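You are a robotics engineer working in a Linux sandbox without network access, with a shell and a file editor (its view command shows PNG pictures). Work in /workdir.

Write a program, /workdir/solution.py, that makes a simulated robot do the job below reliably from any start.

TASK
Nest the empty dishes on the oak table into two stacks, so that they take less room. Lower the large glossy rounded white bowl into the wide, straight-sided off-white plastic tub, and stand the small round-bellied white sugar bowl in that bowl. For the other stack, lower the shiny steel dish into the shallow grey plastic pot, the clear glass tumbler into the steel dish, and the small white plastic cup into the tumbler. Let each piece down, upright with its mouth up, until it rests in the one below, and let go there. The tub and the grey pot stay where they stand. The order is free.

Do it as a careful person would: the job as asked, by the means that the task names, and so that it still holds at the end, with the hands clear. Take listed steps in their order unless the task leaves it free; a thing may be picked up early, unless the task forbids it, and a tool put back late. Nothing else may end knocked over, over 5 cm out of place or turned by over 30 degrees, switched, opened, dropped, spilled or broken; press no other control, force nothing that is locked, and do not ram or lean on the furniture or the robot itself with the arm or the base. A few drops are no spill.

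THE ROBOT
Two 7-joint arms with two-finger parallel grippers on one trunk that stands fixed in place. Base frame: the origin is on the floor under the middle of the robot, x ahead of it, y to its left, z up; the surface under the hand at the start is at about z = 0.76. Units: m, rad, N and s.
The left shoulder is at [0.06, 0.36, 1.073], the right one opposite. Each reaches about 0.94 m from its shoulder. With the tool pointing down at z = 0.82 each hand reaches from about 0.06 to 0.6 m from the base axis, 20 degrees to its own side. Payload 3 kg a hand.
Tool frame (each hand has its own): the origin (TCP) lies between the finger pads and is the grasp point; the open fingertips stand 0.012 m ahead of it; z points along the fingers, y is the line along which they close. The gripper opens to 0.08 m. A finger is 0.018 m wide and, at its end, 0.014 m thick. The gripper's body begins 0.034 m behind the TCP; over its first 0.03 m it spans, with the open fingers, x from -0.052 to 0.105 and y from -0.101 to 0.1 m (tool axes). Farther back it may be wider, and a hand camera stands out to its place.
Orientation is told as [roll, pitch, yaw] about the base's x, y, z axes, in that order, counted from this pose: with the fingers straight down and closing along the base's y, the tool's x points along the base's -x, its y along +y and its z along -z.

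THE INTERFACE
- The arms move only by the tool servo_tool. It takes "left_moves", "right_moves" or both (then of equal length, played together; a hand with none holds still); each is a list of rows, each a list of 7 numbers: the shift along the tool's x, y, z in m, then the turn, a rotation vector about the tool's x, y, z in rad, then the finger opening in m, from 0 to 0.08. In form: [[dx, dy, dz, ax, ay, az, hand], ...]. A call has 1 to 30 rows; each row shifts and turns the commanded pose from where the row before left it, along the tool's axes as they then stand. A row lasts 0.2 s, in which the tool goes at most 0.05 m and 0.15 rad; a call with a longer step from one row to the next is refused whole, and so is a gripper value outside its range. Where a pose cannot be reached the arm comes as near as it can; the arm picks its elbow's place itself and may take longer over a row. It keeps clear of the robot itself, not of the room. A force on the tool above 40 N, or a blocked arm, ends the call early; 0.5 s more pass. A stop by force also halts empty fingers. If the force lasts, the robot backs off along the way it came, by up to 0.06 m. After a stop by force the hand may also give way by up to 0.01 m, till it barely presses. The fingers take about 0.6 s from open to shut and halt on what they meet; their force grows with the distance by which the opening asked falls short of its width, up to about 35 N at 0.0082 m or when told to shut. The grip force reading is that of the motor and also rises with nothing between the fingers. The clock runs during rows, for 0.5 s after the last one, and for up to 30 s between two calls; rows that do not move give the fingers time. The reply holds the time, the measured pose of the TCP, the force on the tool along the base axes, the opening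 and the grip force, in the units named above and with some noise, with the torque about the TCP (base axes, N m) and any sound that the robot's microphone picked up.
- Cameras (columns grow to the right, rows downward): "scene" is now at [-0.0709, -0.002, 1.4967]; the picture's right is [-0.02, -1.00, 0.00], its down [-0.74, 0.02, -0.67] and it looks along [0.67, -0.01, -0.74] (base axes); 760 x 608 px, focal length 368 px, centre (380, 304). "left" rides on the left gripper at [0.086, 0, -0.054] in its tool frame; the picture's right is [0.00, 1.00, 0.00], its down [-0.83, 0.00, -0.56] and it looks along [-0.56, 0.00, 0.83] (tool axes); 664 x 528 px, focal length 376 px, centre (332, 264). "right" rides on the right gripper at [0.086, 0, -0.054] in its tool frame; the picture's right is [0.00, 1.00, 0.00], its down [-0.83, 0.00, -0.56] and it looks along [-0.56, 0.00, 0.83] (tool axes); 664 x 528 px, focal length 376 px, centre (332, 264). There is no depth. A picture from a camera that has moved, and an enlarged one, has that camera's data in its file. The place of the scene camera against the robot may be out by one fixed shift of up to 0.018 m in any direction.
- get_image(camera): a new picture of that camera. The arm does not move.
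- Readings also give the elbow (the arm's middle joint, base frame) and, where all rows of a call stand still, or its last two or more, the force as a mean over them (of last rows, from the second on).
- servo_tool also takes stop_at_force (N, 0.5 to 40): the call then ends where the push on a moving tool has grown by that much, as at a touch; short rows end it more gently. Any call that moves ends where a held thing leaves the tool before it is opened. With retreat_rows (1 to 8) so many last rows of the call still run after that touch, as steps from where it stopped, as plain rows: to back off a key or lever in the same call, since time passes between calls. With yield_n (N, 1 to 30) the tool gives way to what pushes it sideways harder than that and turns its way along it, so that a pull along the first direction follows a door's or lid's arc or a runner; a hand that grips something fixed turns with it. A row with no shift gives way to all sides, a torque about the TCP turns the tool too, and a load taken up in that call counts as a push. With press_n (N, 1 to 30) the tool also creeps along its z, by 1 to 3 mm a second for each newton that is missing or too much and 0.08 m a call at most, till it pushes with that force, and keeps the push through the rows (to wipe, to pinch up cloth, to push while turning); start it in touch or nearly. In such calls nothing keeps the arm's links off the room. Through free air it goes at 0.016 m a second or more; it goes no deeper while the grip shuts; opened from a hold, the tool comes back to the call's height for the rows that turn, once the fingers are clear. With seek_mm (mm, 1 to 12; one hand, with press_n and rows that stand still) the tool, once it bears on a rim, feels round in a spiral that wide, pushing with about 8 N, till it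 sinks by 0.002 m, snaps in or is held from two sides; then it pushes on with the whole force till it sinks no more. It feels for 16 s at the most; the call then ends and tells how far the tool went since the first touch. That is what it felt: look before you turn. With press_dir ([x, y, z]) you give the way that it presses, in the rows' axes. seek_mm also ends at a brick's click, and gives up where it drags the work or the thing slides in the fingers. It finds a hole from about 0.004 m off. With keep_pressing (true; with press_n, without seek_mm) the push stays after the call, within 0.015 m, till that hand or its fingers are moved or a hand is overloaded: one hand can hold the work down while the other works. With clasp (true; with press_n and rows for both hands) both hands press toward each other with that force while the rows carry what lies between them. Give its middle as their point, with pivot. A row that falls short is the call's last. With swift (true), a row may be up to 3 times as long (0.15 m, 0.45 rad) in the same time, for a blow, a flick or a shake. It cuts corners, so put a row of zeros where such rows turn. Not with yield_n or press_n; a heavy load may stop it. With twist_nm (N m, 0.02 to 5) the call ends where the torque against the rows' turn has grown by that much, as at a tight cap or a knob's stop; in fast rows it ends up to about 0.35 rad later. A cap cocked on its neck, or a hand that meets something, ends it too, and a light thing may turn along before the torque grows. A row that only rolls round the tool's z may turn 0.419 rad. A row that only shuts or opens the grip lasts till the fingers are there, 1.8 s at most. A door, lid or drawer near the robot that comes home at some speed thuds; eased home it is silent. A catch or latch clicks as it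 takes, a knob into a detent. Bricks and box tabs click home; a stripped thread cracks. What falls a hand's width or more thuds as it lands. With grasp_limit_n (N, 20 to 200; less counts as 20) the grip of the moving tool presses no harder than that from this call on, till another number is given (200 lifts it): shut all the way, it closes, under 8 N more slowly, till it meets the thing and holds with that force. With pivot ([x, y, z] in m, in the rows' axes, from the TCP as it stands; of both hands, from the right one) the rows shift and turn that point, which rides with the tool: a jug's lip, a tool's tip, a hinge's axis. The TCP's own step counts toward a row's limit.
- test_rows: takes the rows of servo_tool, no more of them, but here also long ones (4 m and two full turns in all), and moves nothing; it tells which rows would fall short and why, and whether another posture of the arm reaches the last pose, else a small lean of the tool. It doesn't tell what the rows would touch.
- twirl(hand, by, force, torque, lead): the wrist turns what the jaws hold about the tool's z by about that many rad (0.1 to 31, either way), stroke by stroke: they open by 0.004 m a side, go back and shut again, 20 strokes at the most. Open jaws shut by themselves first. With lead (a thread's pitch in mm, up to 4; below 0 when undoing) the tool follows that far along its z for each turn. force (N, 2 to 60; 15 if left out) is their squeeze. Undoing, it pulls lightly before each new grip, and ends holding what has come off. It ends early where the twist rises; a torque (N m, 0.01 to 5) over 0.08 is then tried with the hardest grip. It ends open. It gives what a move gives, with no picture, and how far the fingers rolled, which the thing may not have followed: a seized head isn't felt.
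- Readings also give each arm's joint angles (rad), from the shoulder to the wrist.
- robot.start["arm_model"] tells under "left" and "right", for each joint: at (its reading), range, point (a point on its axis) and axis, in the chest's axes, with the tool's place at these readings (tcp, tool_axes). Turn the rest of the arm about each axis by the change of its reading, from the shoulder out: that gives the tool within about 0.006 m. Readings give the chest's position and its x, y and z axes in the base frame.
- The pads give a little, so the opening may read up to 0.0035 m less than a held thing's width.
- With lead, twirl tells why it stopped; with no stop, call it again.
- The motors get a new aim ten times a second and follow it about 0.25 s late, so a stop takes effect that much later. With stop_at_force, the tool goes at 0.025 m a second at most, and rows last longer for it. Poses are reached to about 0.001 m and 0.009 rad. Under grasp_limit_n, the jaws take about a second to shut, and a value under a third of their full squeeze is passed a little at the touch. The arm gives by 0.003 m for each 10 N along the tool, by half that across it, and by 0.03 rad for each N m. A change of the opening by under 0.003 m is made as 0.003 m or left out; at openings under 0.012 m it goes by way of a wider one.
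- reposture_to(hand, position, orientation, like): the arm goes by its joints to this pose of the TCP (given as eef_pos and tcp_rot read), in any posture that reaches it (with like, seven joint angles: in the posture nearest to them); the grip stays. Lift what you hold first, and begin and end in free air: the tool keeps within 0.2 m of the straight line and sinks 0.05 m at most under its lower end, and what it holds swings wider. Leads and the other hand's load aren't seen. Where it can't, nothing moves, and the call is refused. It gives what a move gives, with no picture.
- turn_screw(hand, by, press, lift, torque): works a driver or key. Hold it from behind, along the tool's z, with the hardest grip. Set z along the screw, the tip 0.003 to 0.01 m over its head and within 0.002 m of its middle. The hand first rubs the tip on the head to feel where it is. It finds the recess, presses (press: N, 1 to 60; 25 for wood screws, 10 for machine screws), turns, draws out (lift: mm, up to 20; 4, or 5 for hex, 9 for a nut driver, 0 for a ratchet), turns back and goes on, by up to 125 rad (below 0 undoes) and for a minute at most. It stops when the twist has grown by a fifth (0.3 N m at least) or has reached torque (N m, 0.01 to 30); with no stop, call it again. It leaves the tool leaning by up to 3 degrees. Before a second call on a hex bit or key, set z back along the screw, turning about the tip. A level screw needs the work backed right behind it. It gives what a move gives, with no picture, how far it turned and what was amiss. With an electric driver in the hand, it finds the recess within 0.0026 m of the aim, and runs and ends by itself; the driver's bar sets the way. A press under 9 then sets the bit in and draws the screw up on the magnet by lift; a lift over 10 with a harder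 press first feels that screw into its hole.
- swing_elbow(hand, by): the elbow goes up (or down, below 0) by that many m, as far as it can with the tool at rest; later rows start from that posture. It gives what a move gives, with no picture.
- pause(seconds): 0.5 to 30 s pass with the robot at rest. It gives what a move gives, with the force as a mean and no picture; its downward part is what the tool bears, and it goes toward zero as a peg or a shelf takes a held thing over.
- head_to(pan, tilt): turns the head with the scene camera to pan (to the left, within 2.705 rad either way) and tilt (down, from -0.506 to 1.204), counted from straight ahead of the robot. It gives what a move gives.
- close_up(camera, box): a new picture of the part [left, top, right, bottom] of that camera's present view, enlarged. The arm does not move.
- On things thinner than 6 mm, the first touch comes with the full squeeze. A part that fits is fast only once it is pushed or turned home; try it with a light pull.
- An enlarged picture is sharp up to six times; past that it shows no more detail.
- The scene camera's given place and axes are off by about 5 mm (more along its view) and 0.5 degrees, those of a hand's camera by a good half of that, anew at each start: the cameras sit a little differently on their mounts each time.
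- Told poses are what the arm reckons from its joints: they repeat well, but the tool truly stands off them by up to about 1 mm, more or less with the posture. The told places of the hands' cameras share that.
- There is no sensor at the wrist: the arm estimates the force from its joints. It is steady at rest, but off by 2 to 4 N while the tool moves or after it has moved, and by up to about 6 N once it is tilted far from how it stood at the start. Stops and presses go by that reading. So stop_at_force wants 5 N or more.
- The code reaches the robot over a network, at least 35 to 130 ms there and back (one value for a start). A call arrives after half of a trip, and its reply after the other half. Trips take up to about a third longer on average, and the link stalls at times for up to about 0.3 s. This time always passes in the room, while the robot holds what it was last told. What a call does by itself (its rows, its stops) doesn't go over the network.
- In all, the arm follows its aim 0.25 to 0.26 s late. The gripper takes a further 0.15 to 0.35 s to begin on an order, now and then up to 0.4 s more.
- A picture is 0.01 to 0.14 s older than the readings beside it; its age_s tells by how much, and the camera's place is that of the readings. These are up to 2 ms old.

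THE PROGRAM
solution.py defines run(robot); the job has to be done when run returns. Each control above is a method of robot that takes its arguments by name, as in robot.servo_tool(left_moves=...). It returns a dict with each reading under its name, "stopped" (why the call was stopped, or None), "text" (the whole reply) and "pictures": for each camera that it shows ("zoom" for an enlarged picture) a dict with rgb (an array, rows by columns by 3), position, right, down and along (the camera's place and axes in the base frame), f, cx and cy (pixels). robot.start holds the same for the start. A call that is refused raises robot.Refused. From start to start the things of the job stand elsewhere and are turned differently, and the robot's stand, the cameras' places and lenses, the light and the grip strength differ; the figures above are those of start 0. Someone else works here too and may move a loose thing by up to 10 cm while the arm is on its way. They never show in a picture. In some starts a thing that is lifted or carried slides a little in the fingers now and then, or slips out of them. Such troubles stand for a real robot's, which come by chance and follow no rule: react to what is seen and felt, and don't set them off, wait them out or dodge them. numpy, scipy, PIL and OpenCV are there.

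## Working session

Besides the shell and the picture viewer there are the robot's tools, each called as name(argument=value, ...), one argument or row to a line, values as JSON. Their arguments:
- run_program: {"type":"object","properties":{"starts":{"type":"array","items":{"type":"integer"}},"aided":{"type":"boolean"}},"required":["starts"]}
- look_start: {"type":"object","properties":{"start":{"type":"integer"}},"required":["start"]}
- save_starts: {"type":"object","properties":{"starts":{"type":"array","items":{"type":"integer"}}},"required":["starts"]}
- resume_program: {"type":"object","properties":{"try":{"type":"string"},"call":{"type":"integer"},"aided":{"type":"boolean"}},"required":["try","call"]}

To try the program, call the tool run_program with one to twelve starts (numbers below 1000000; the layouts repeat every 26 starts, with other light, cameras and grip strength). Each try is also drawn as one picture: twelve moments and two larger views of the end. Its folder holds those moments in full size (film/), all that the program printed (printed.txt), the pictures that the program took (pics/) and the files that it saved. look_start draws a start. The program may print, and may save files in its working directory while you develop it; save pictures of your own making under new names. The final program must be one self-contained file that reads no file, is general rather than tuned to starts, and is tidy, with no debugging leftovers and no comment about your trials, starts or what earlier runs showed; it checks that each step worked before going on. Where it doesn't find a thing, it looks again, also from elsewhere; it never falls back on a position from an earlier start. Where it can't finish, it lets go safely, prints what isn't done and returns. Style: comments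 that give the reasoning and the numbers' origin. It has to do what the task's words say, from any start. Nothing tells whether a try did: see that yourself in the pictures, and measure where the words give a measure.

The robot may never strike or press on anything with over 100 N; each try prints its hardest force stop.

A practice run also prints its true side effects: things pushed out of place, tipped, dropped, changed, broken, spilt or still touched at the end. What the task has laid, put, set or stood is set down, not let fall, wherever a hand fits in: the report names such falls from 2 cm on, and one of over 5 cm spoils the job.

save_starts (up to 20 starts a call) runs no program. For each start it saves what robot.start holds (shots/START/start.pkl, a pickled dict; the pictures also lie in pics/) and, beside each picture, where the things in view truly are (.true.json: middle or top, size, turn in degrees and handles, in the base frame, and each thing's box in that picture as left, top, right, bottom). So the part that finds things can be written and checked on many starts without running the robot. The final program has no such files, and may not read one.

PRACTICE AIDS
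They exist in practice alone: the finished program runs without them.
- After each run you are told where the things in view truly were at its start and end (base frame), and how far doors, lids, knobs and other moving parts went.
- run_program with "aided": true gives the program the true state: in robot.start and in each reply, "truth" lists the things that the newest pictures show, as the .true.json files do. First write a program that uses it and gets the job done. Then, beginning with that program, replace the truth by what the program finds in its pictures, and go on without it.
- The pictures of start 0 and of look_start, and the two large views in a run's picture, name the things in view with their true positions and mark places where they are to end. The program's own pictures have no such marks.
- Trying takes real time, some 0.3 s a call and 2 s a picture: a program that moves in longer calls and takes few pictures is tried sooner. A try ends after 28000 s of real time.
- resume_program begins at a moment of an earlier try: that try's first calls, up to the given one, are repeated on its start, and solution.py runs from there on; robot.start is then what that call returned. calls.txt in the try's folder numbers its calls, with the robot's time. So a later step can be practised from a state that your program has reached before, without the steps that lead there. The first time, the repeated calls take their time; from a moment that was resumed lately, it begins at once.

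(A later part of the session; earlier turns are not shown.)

View /workdir/pics/a.png

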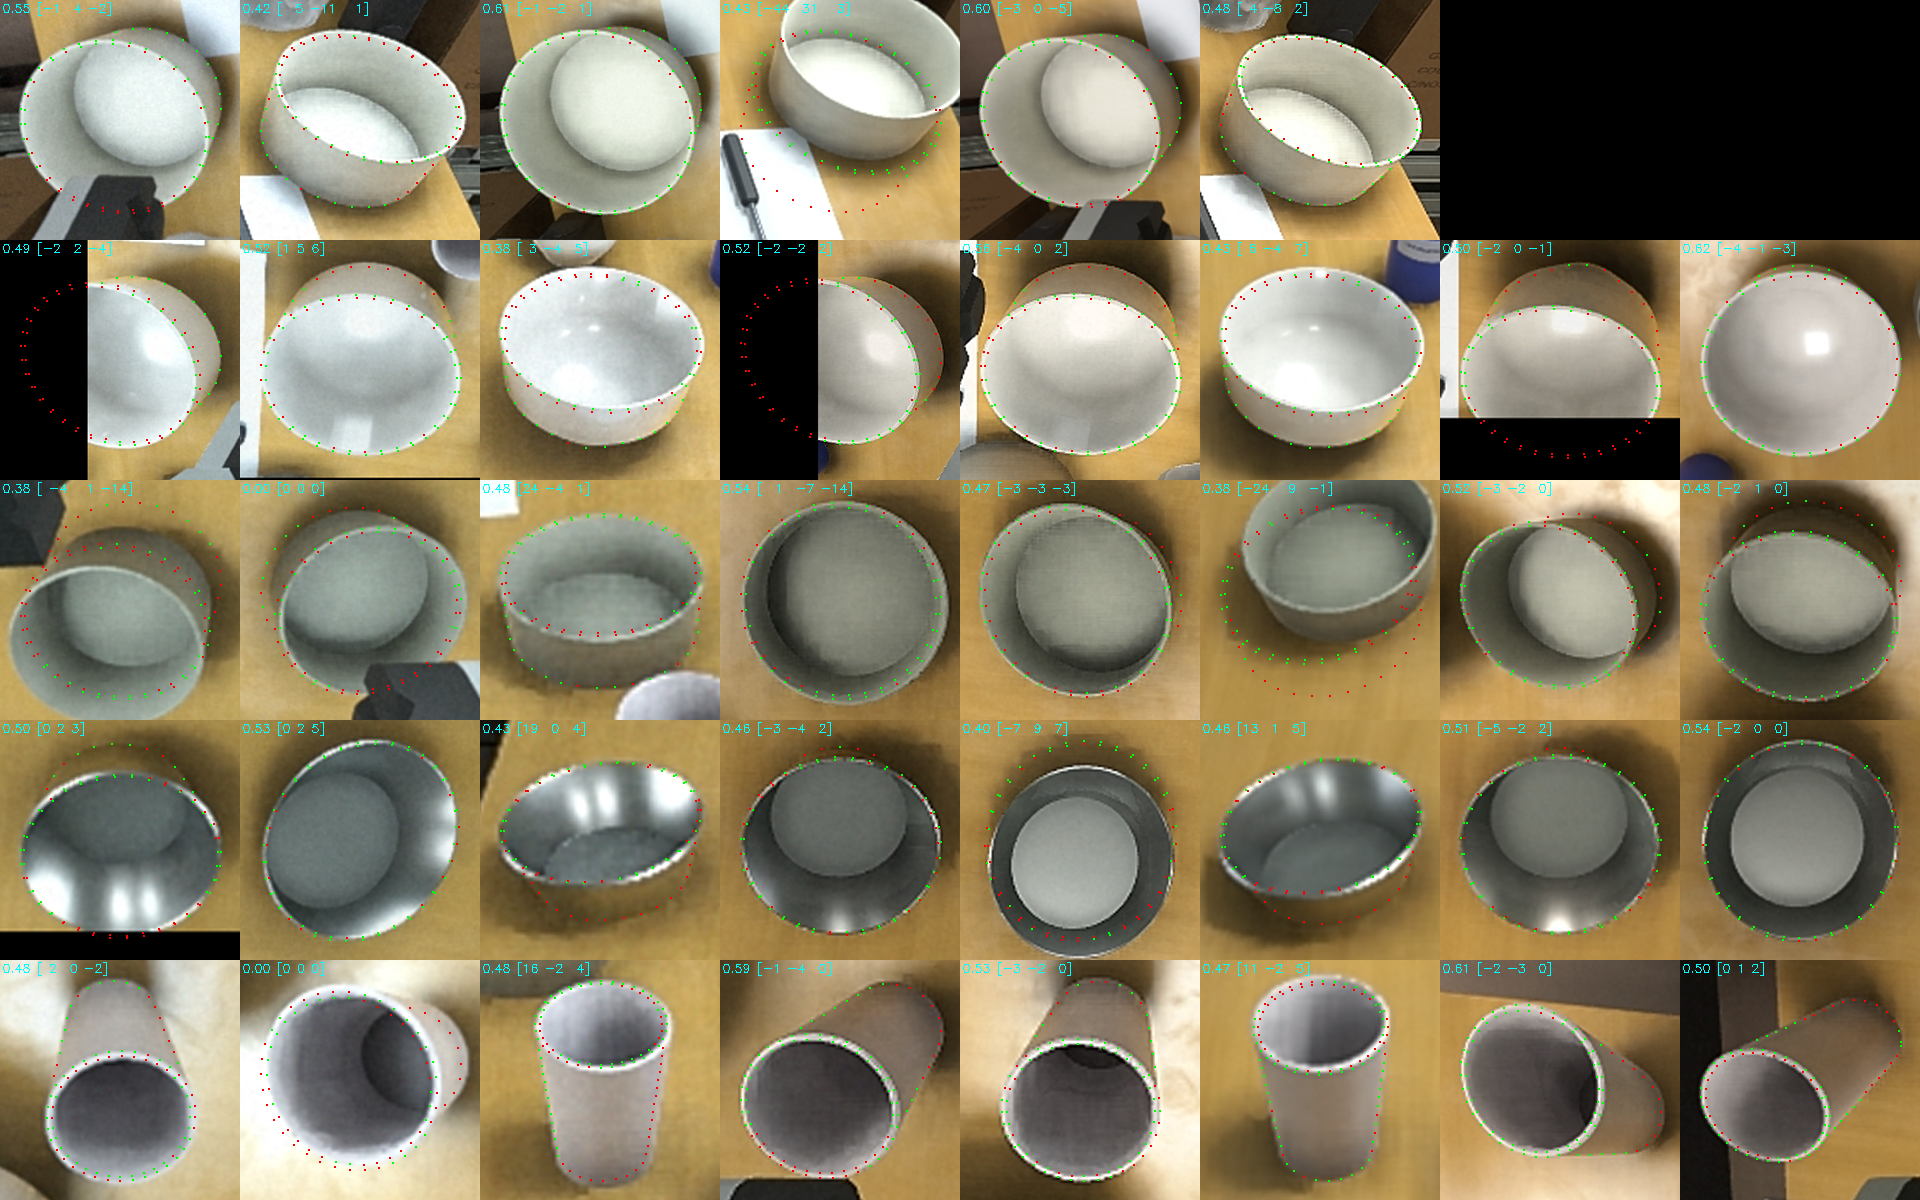

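```bash
cd /workdir; ls; ls dev runs; cat dev/p1_head.py; cat dev/p2_vision.py
```

```text
dev
pics
runs
shots
solution.py
start0
t1.py
t2.py
t3.py
t4.py
t5.py
t6.py
tools_truth.py
dev:
base0.py
e1.py
e2.py
e3.py
e4.py
e5.py
kin.py
mont.py
p1_head.py
p2_vision.py
tv.py
v0.py

runs:
003_start0
004_start0
005_start3
006_start3
007_start104
008_start111
008_start112
008_start114
008_start121
008_start124
008_start125
008_start126
008_start128
"""Nest the dishes on the oak table into two stacks."""
from dataclasses import dataclass

import cv2
import numpy as np
from scipy.ndimage import map_coordinates
from scipy.optimize import least_squares, linear_sum_assignment
from scipy.spatial.transform import Rotation

TABLE = 0.76
UP = np.array([0.0, 0.0, 1.0])
SIDE = {"left": 1.0, "right": -1.0}


@dataclass(frozen=True)
class Dish:
    """A round dish; all sizes are measured on the dishes themselves."""
    name: str
    wall: tuple      # (radius, height) of the outer wall, from the foot to the rim
    mouth: float     # inner radius at the rim
    seat: float = 0.0     # height of its foot over the foot of the dish it rests in
    hold: float = 0.0     # finger opening at which it is held

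    @property
    def rim(self):
        return self.wall[-1][0]

    @property
    def height(self):
        return self.wall[-1][1]

    @property
    def radius(self):
        return max(r for r, _ in self.wall)


TUB = Dish("tub", ((0.0755, 0), (0.0828, 0.075)), 0.0798)
BOWL = Dish("bowl", ((0.0435, 0), (0.048, 0.007), (0.0775, 0.045), (0.0835, 0.09)), 0.080, 0.015, 0.004)
SUGAR = Dish("sugar bowl", ((0.028, 0), (0.029, 0.005), (0.0415, 0.022), (0.0445, 0.033), (0.042, 0.045),
                            (0.037, 0.057), (0.0388, 0.065)), 0.0353, 0.004, 0.040)
POT = Dish("grey pot", ((0.058, 0), (0.0597, 0.04)), 0.057)
STEEL = Dish("steel dish", ((0.0425, 0), (0.0548, 0.036)), 0.0533, 0.004, 0.068)
TUMBLER = Dish("tumbler", ((0.034, 0), (0.0398, 0.092)), 0.0375, 0.004, 0.044)
CUP = Dish("cup", ((0.0245, 0), (0.0338, 0.09)), 0.0315, 0.012, 0.030)
DISHES = (TUB, BOWL, SUGAR, POT, STEEL, TUMBLER, CUP)


def turn(vector):
    return Rotation.from_rotvec(vector).as_matrix()


def circle(count):
    angle = np.linspace(0, 2 * np.pi, count, endpoint=False)
    return np.column_stack([np.cos(angle), np.sin(angle), np.zeros(count)])


# ---------------------------------------------------------------- seeing
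# A dish's pose is [x, y, z, tilt about x, tilt about y] of the middle of its rim.

def standing(dish, xy, foot=TABLE):
    return np.array([xy[0], xy[1], foot + dish.height, 0.0, 0.0])


def lean_of(pose):
    pose = np.asarray(pose)
    return turn(np.concatenate([pose[..., 3:], np.zeros_like(pose[..., :1])], -1))


def edge_field(lab):
    """Edges as doubled-angle vectors, so that light-on-dark and dark-on-light count alike.

    Each is scaled by the strongest edge nearby: a clean edge reads 1 in any light, grain reads 0.
    """
    smooth = cv2.GaussianBlur(lab, (0, 0), 0.7)
    gx, gy = (cv2.Sobel(smooth, cv2.CV_32F, *order, scale=1 / 8) for order in ((1, 0), (0, 1)))
    xx, yy, xy = (gx * gx).sum(-1), (gy * gy).sum(-1), (gx * gy).sum(-1)
    scale = cv2.dilate(xx + yy, np.ones((3, 3))) + 3.0 ** 2      # grain stays under 3 levels a pixel
    return np.dstack([(xx - yy) / scale, 2 * xy / scale])


def sample(image, pixels):
    """Bilinear values of an image at pixels of any shape; zero outside it."""
    flat = np.clip(pixels, -5, 5000).reshape(-1, pixels.shape[-2], 2).astype(np.float32)
    return cv2.remap(image, flat, None, cv2.INTER_LINEAR).reshape(pixels.shape[:-1] + image.shape[2:])


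class View:
    """One picture. `mount` is the camera's correction (shift, turn; in its own axes), shared by all its pictures."""

    def __init__(self, picture, mount, hidden=()):
        self.mount = mount
        self.told_place = np.array(picture["position"], float)
        self.told_axes = Rotation.from_matrix(np.column_stack(
            [picture["right"], picture["down"], picture["along"]])).as_matrix()
        self.focal = picture["f"]
        self.centre = np.array([picture["cx"], picture["cy"]]) - 0.5      # pixel i has its middle at i + 0.5
        self.lab = cv2.cvtColor(np.ascontiguousarray(picture["rgb"]), cv2.COLOR_RGB2LAB).astype(np.float32)
        seen = np.ones(self.lab.shape[:2], np.uint8)
        for solid in hidden:
            cv2.fillConvexPoly(seen, self.hull(solid), 0)
        self.seen = cv2.erode(seen, np.ones((9, 9)), borderValue=0).astype(np.float32)
        sharp = edge_field(self.lab) * self.seen[..., None]
        self.fields = (cv2.GaussianBlur(sharp, (0, 0), 2.5), sharp)

    def frame(self, mount=None):
        mount = self.mount if mount is None else mount
        return self.told_place + self.told_axes @ mount[:3], self.told_axes @ turn(mount[3:])

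    def project(self, points, mount=None):
        place, axes = self.frame(mount)
        local = (points - place) @ axes
        return local[..., :2] / np.maximum(local[..., 2:], 0.005) * self.focal + self.centre

    def hull(self, points):
        return cv2.convexHull(np.clip(self.project(points), -5000, 5000).round().astype(np.int32))

    def shown(self, dish, pose):
        """The share of a dish's rim that lies in the picture, clear of the hand."""
        return sample(self.seen, self.project(pose[:3] + dish.rim * circle(48) @ lean_of(pose).T)).mean()

    def outline(self, dish, pose, body):
        """The dish's edges as this camera sees them: points and tangents in the plane of its rim."""
        around = circle(72)
        points = [around * dish.rim, around * dish.mouth]
        tangents = [np.cross(UP, around)] * 2
        eye = (self.frame()[0] - pose[:3]) @ lean_of(pose)
        if body and eye[2] > 0.02:
            # Seen from the eye, each ring of the wall covers a circle in the rim's plane; the body is their hull.
            radii, heights = np.array(dish.wall).T
            shrink = eye[2] / (eye[2] + dish.height - heights)
            rings = np.outer(1 - shrink, eye * [1, 1, 0])[:, None] + (shrink * radii)[:, None, None] * around
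            hull = rings[(rings * around).sum(-1).argmax(0), np.arange(len(around))]
            hull = np.vstack([hull, hull[:1]])
            way = np.r_[0, np.linalg.norm(np.diff(hull, axis=0), axis=1).cumsum()]
            even = np.arange(0, way[-1], 2 * np.pi * dish.rim / len(around))
            hull = np.column_stack([np.interp(even, way, column) for column in hull.T])
            along = np.roll(hull, -1, 0) - np.roll(hull, 1, 0)
            apart = np.linalg.norm(hull, axis=1) > dish.rim + 0.003
            points.append(hull[apart])
            tangents.append((along / np.linalg.norm(along, axis=1)[:, None])[apart])
        return np.vstack(points), np.vstack(tangents)

    def agreement(self, dish, poses, body, sharp=True):
        """For each pose and edge point: how well the picture has an edge there that runs the same way."""
        points, tangents = self.outline(dish, poses.mean(0), body)
        leans = lean_of(poses).transpose(0, 2, 1)
        pixels = self.project(poses[:, None, :3] + points @ leans)
        way = self.project(poses[0, :3] + (points + 1e-3 * tangents) @ leans[0]) - pixels[0]
        angle = 2 * np.arctan2(way[:, 0], -way[:, 1])
        field = sample(self.fields[sharp], pixels)
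        return field[..., 0] * np.cos(angle) + field[..., 1] * np.sin(angle), sample(self.seen, pixels[0])

    def rim_map(self, dish, height, xs, ys):
        """Evidence for the dish's rim around each (x, y) of a grid at that height, and the share of it in view."""
        step = xs[1] - xs[0]
        pad = int(dish.rim / step) + 4
        grow = np.arange(-pad, pad + 1) * step
        gx, gy = np.meshgrid(np.r_[xs[0] + grow[:pad], xs, xs[-1] + grow[-pad:]],
                             np.r_[ys[0] + grow[:pad], ys, ys[-1] + grow[-pad:]])
        pixels = self.project(np.dstack([gx, gy, np.full_like(gx, height)]))
        seen = cv2.erode(sample(self.seen, pixels), np.ones((3, 3)))
        field = edge_field(sample(cv2.GaussianBlur(self.lab, (0, 0), 0.8), pixels)) * seen[..., None]
        kx, ky = np.meshgrid(grow, grow)
        ring = np.exp(-0.5 * ((np.hypot(kx, ky) - (dish.rim + dish.mouth) / 2) / 0.0025) ** 2)
        ring /= ring.sum()
        angle = 2 * np.arctan2(ky, kx)
        evidence = (cv2.filter2D(field[..., 0], -1, ring * np.cos(angle))
                    + cv2.filter2D(field[..., 1], -1, ring * np.sin(angle)))
        return evidence[pad:-pad, pad:-pad], cv2.filter2D(seen, -1, ring)[pad:-pad, pad:-pad]


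def fit(views, dish, pose, spread, body=True):
    """The pose near `pose` whose edges fit the pictures best; `spread` is how far each number may be off.

    A shrinking random search, on blurred edges first, as edges give no slope from afar.
    """
    random = np.random.default_rng(0)
    spread = np.array(spread, float)
    for stage in range(12):
        poses = pose + spread * random.standard_normal((120, 5))
        poses[0] = pose
        score = sum(view.agreement(dish, poses, body, stage >= 3)[0].sum(1) for view in views)
        best = poses[np.argsort(score)[-12:]]
        pose, spread = best.mean(0), 0.35 * spread + 0.65 * best.std(0)
    return pose


def support(views, dish, pose, body=True):
    """The share of the dish's visible edges that the pictures bear out (0 for clutter, towards 1 for the dish)."""
    found = seen = 0.0
    for view in views:
        agreement, visible = view.agreement(dish, pose[None], body)
        found, seen = found + agreement.sum(), seen + visible.sum()
    return found / max(seen, 60.0)


def rim_peaks(views, dish, height, xs, ys, count):
    """The likeliest places of the dish's rim on a grid, best first."""
    evidence, shown = np.sum([view.rim_map(dish, height, xs, ys) for view in views], axis=0)
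    score = evidence / (shown + 0.4)      # a glimpse of a rim counts less than a full view
    gx, gy = np.meshgrid(xs, ys)
    peaks = []
    for _ in range(count):
        best = np.unravel_index(score.argmax(), score.shape)
        peaks.append(np.array([gx[best], gy[best], height, 0.0, 0.0]))
        score[np.hypot(gx - gx[best], gy - gy[best]) < 0.02] = -1
    return peaks


def grid_about(xy, reach):
    steps = np.arange(-reach, reach + 1e-6, 0.002)
    return xy[0] + steps, xy[1] + steps


def sightings(views, dish, pose, slack):
    """The dish fitted in each view by itself, so that a camera's own error doesn't count against it."""
    found = []
    for view in views:
        shown = view.shown(dish, pose)
        if shown > 0.5:
            own = fit([view], dish, pose, [slack, slack, slack, 0, 0])
            if np.linalg.norm(own[:3] - pose[:3]) < 4 * slack:
                found.append((view, own, support([view], dish, own), shown))
            else:
                found.append((view, pose, 0.0, shown))
    return found


def calibrate(mounts, seen):
    """Corrects the cameras' mounts so that all sightings agree; returns the dishes' places that go with it.

    `seen` maps each dish to its first guess and its sightings. The rims' heights are known, and the hands
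    look from several sides, so a camera's offset shows as a disagreement that turns with the hand.
    """
    names = list(mounts)
    doubt = np.array([MOUNT_DOUBT[name] for name in names])

    def errors(values):
        trial = dict(zip(names, values[:doubt.size].reshape(doubt.shape) * doubt))
        rows = [values[:doubt.size]]
        for (guess, found), shift in zip(seen.values(), values[doubt.size:].reshape(-1, 2)):
            middle = guess[:3] + np.r_[shift * 0.001, 0]
            for view, own, *_ in found:
                name = next(name for name in names if mounts[name] is view.mount)
                rows.append((view.project(middle, trial[name]) - view.project(own[:3])) / 0.5)   # fits hold to 0.5 px
        return np.concatenate(rows)

    first = np.r_[(np.array([mounts[name] for name in names]) / doubt).ravel(), np.zeros(2 * len(seen))]
    values = least_squares(errors, first, loss="soft_l1", f_scale=1.5).x
    for name, mount in zip(names, values[:doubt.size].reshape(doubt.shape) * doubt):
        mounts[name][:] = mount
    return {dish: guess + np.r_[shift * 0.001, 0, 0, 0]
            for (dish, (guess, _)), shift in zip(seen.items(), values[doubt.size:].reshape(-1, 2))}


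# How far each camera may be off (shift along its right, down and view; turn about them), from the robot's data.
MOUNT_DOUBT = {"scene": [0.011, 0.011, 0.014, 0.009, 0.009, 0.009],
               "left": [0.003, 0.003, 0.005, 0.005, 0.005, 0.005],
               "right": [0.003, 0.003, 0.005, 0.005, 0.005, 0.005]}


def finger_solids(place, axes, opening):
    """Both fingers as convex point sets: 0.014 m thick at the pad, cranked 0.013 m outward towards the palm."""
    section = ((0, 0.012), (0.014, 0.012), (0, -0.006), (0.027, -0.026), (0.027, -0.04), (0.008, -0.04))
    return [place + np.array([[x, side * (opening / 2 + y), z] for y, z in section for x in (-0.012, 0.012)]) @ axes.T
            for side in (-1, 1)]
```

```bash
cd /workdir; cat dev/tv.py; cat t5.py; cat t6.py; cat dev/base0.py; cat dev/e5.py; cat dev/kin.py; cat dev/v0.py; cat dev/mont.py
```

```text
import sys,time; sys.path.insert(0,'/workdir/dev')
import v0, glob, pickle
exec(open('/workdir/dev/p1_head.py').read()+open('/workdir/dev/p2_vision.py').read())
KEY=dict(zip(DISHES,['tub','bowl','sugar','pot','dish','tumbler','cup']))
def tool_of(p):
    A=np.column_stack([p['right'],p['down'],p['along']]); Ct=np.column_stack([[0,1,0],[-.827,0,-.562],[-.562,0,.827]])
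    R=A@Ct.T; return p['position']-R@[0.086,0,-0.054],R
def survey(run):
    mounts={k:np.zeros(6) for k in MOUNT_DOUBT}; hv=[]
    for h in SIDE:
        for i in range(3):
            p=v0.load(f'{run}/{h}{i}.pkl'); hv.append(View(p,mounts[h],finger_solids(*tool_of(p),0.08)))
    return mounts,hv,View(v0.load(f'{run}/zoom.pkl'),mounts['scene'])
RUNS=[r for r in sorted(glob.glob('/workdir/runs/00[78]*')) if '114' not in r]
def crop(view,d,pose,size=240,body=True,draw=True):
    pts,_=view.outline(d,pose,body); uv=view.project(pose[:3]+pts@lean_of(pose).T)
    c=(uv.min(0)+uv.max(0))/2; w=(uv.max(0)-uv.min(0)).max()*1.2; k=size/w
    rgb=cv2.cvtColor(np.clip(view.lab,0,255).astype(np.uint8),cv2.COLOR_LAB2BGR)
    im=cv2.warpAffine(rgb,np.array([[k,0,size/2-k*c[0]],[0,k,size/2-k*c[1]]]),(size,size),flags=cv2.INTER_CUBIC)
    if draw:
        ag,_=view.agreement(d,pose[None],body)
        for q,a in list(zip(uv,ag[0]))[::2]:
            x,y=np.round((q-c)*k+size/2).astype(int)
            if 0<=x<size-1 and 0<=y<size-1: im[y:y+2,x:x+2]=(0,255,0) if a>0.4 else (0,0,255)
    return im
def grid(tiles,cols,out):
    while len(tiles)%cols: tiles.append(tiles[0]*0)
    cv2.imwrite(out,np.vstack([np.hstack(tiles[i:i+cols]) for i in range(0,len(tiles),cols)]))
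exec(open('dev/tv.py').read())
xs,ys=np.arange(0.15,1.02,0.002),np.arange(-0.62,0.6,0.002)
for run in RUNS:
    s=int(run.split('start')[1]); T=v0.truth(s); t0=time.process_time()
    mounts,hv,sv=survey(run); seen={}; line=[]
    for d in DISHES:
        out=[]
        for pk in rim_peaks(hv,d,TABLE+d.height,xs,ys,3):
            f=sightings(hv,d,pk,0.004); sc=sum(x[2]*x[3] for x in f)/(sum(x[3] for x in f)+0.3)
            who=[KEY[e] for e in DISHES if np.linalg.norm(T[KEY[e]]-pk[:2])<0.015]
            out.append('%s %.2f/%d'%(who[0][:3] if who else '-',sc,len(f)))
            if who==[KEY[d]]:
                pk2=rim_peaks([sv],d,pk[2],*grid_about(pk,0.04),1)[0]
                seen[d]=(pk,f+sightings([sv],d,pk2,0.004))
        line.append(KEY[d][:3]+':['+', '.join(out)+']')
    t1=time.process_time()
    P=calibrate(mounts,seen); e1=[np.linalg.norm(P[d][:2]-T[KEY[d]])*1e3 for d in P]
    P=calibrate(mounts,{d:(P[d],sightings(hv+[sv],d,P[d],0.0015)) for d in P}); e2=[np.linalg.norm(P[d][:2]-T[KEY[d]])*1e3 for d in P]
    print(s,' '.join(line)); print('    err',np.round(e1,1),np.round(e2,1),'t %.1f %.1f'%(t1-t0,time.process_time()-t1),{k:np.round(v*1e3).astype(int).tolist() for k,v in mounts.items()})
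exec(open('dev/tv.py').read())
tiles=[]
for d in (TUB,BOWL,POT,STEEL,CUP):
  n=0
  for run in [RUNS[2],RUNS[3],RUNS[7]]:
    s=int(run.split('start')[1]); T=v0.truth(s); mounts,hv,sv=survey(run)
    pk=standing(d,T[KEY[d]]); pk2=rim_peaks([sv],d,pk[2],*grid_about(pk,0.04),1)[0]
    f=sightings(hv,d,pk,0.004)[:2]+sightings([sv],d,pk2,0.004)
    for v,own,sc,_ in f:
        if n<8: im=crop(v,d,own); cv2.putText(im,'%.2f %s'%(sc,np.round((own-pk)[:3]*1e3).astype(int)),(2,12),0,.4,(255,255,0)); tiles.append(im); n+=1
  while n<8: tiles.append(tiles[0]*0); n+=1
grid(tiles,8,'pics/a.png')
import numpy as np, pickle, time, os
from scipy.spatial.transform import Rotation as Rot
R0=np.diag([-1.,1.,-1.])
def RPY(r,p,y): return Rot.from_euler('xyz',[r,p,y]).as_matrix()@R0
class B:
    def __init__(s,robot):
        s.r=robot; s.last=dict(robot.start); s.open={'left':s.last['left_opening'],'right':s.last['right_opening']}; s.n=0
    def pose(s,h): return np.array(s.last[h+'_eef_pos']), RPY(*s.last[h+'_tcp_rot'])
    def rows(s,p0,Ra,p1,Rb,op,step=0.045,turn=0.13):
        rv=Rot.from_matrix(Ra.T@Rb).as_rotvec()
        n=max(1,int(np.ceil(max(np.linalg.norm(p1-p0)/step,np.linalg.norm(rv)/turn))))
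        out=[]
        for i in range(n):
            Ri=Ra@Rot.from_rotvec(rv*i/n).as_matrix()
            out.append([*map(float,Ri.T@(p1-p0)/n),*map(float,rv/n),op])
        return out
    def call(s,name,**k):
        r=getattr(s.r,name)(**k); s.last.update(r); return r
    def go(s,h,p,R=None,op=None,step=0.045,turn=0.13,**k):
        p0,Ra=s.pose(h)
        if R is None: R=Ra
        if op is not None: s.open[h]=op
        rows=s.rows(p0,Ra,np.array(p,float),R,s.open[h],step,turn)
        for i in range(0,len(rows),30):
            r=s.call('servo_tool',**{h+'_moves':rows[i:i+30]},**k)
            if r['stopped']: break
        p1,Rb=s.pose(h)
        print(h,'go',np.round(p,4),'err',np.round((p1-p)*1000,1),np.round(Rot.from_matrix(Rb@R.T).as_rotvec(),3),'F',r[h+'_force'],'M',r[h+'_moment'],'op',r[h+'_opening'],r[h+'_grasp_force'],'t',r['t'],[l[:120] for l in r['text'].split('\n') if not l.startswith(('left_','right_','t:','chest','head','left joints','right joints'))])
        return r
    def grip(s,h,op,n=4,**k):
        s.open[h]=op
        r=s.call('servo_tool',**{h+'_moves':[[0,0,0,0,0,0,op]]*n},**k)
        print(h,'grip',op,'pos',r[h+'_eef_pos'],r[h+'_tcp_rot'],'F',r[h+'_force'],'M',r[h+'_moment'],'op',r[h+'_opening'],r[h+'_grasp_force'],'t',r['t'],[l[:120] for l in r['text'].split('\n') if not l.startswith(('left_','right_','t:','chest','head','left joints','right joints'))])
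        return r
    def pic(s,cam,tag,box=None):
        r=s.call('get_image',camera=cam) if box is None else s.call('close_up',camera=cam,box=box)
        pickle.dump(dict(r),open(f'{tag}.pkl','wb'))
        return r
    def truth(s,r=None):
        t=(r or s.last).get('truth')
        if isinstance(t,dict): t=t['things']
        return {x['name']+('_top' if 'top' in x else ''):x for x in t}
def run(robot):
    b=B(robot)
    park={'left':[0.36,0.47,1.17],'right':[0.36,-0.47,1.17]}
    for h in park:
        p,R=b.pose(h); b.go(h,[p[0],p[1],1.17],RPY(0,0,0)); b.go(h,park[h],RPY(0,0,0),op=0.08)
    b.call('head_to',pan=0.0,tilt=0.85)
    s=b.pic('scene','scene')['pictures']['scene']
    P=np.array([[x,y,z] for x,y in [(0.2,0.3),(0.2,-0.2),(0.4,0.55),(0.4,-0.58),(1.0,0.5),(1.0,-0.5)] for z in (0.76,0.86)])-s['position']
    u=P@s['right']/(P@s['along'])*s['f']+s['cx']; v=P@s['down']/(P@s['along'])*s['f']+s['cy']
    b.pic('scene','zoom',[int(u.min()),int(v.min()),int(u.max()),int(v.max())])
    for h,sg in (('left',1),('right',-1)):
        for i,(p,pitch,yaw) in enumerate([([0.42,0.22,1.17],0.35,0.1),([0.60,0.20,1.17],0.3,-1.4),([0.67,0.14,1.17],0.25,0.1)]):
            r=b.go(h,[p[0],sg*p[1],p[2]],RPY(0,pitch,sg*yaw)); print(r[h+'_joint angles'])
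            b.pic(h,f'{h}{i}')
        b.go(h,park[h],RPY(0,0,0))
    pickle.dump({k:v for k,v in robot.start.items() if k!='pictures'},open('start.pkl','wb'))
import numpy as np
from scipy.spatial.transform import Rotation as Rot
class Chain:
    def __init__(s,m,chest):
        s.at=np.array(m['at']); s.lo,s.hi=np.array(m['range']).T
        s.point=np.array(m['point'])+chest; s.axis=np.array(m['axis']); s.axis/=np.linalg.norm(s.axis,axis=1)[:,None]
        s.tcp=np.array(m['tcp'])+chest; s.R=Rot.from_matrix(np.array(m['tool_axes']).T).as_matrix()
    def fk(s,q):
        q=np.atleast_2d(q); n=len(q); R=np.tile(np.eye(3),(n,1,1)); t=np.zeros((n,3)); P=[];A=[]
        for i in range(7):
            P.append(R@s.point[i]+t); A.append(R@s.axis[i])
            R=R@Rot.from_rotvec(np.outer(q[:,i]-s.at[i],s.axis[i])).as_matrix()
            t=P[-1]-R@s.point[i]
        return R@s.tcp+t,R@s.R,np.stack(P,1),np.stack(A,1)
    def step(s,q,p,R,damp=1e-4):
        pp,RR,P,A=s.fk(q)
        e=np.hstack([p-pp,Rot.from_matrix(R@RR.transpose(0,2,1)).as_rotvec()])
        J=np.concatenate([np.cross(A,pp[:,None]-P),A],2).transpose(0,2,1)
        dq=(J.transpose(0,2,1)@np.linalg.solve(J@J.transpose(0,2,1)+damp*np.eye(6),e[...,None]))[...,0]
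        return np.clip(q+dq,s.lo,s.hi),e
import cv2, numpy as np
from scipy.spatial.transform import Rotation
TABLE=0.76
SH={
 'tub':dict(prof=[(0.0755,0),(0.083,0.075)],inner=0.080,floor=0.003),
 'bowl':dict(prof=[(0.0445,0),(0.049,0.007),(0.0785,0.05),(0.084,0.09)],inner=0.080,floor=0.004),
 'sugar':dict(prof=[(0.028,0),(0.029,0.004),(0.0415,0.022),(0.0445,0.033),(0.042,0.045),(0.0365,0.057),(0.038,0.065)],inner=0.034,floor=0.004),
 'pot':dict(prof=[(0.058,0),(0.06,0.04)],inner=0.057,floor=0.004),
 'dish':dict(prof=[(0.0425,0),(0.055,0.036)],inner=0.053,floor=0.002),
 'tumbler':dict(prof=[(0.034,0),(0.04,0.092)],inner=0.0375,floor=0.012),
 'cup':dict(prof=[(0.0245,0),(0.034,0.09)],inner=0.032,floor=0.003)}
TN={'tub':('white tub',True),'bowl':('bowl',False),'sugar':('sugar bowl',False),'pot':('shelf lid',True),'dish':('coin dish',False),'tumbler':('tumbler',False),'cup':('plastic cup',False)}
import pickle,glob,sys
sys.path.insert(0,'/workdir')
from tools_truth import things
def truth(s):
    T=things(s%26); return {k:np.array(T[v].get('centre',T[v].get('top'))[:2]) for k,v in TN.items()}
def load(f): return list(pickle.load(open(f,'rb'))['pictures'].values())[0]
def proj(p,P):
    d=P-p['position']; z=d@p['along']
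    return np.stack([d@p['right']/z*p['f']+p['cx']-.5,d@p['down']/z*p['f']+p['cy']-.5],-1)
import sys,pickle,cv2,numpy as np
def load(f):
    if f.endswith('.pkl'):
        d=pickle.load(open(f,'rb')); p=list(d['pictures'].values())[0]; return p['rgb'][:,:,::-1].copy()
    return cv2.imread(f)
def mont(ims,cols,out,h=528):
    ims=[cv2.resize(i,(int(h*1.25),h),interpolation=cv2.INTER_AREA) for i in ims]
    while len(ims)%cols: ims.append(ims[0]*0)
    cv2.imwrite(out,np.vstack([np.hstack(ims[i:i+cols]) for i in range(0,len(ims),cols)]))
if __name__=='__main__':
    mont([load(f) for f in sys.argv[4:]],int(sys.argv[2]),sys.argv[1],int(sys.argv[3]))
```

```bash
cd /workdir; R=runs/008_start112; python dev/mont.py pics/a.png 3 528 $R/left0.pkl $R/left1.pkl $R/left2.pkl $R/right0.pkl $R/right1.pkl $R/right2.pkl; python dev/mont.py pics/b.png 1 900 $R/zoom.pkl
```

```text
(no output)
```

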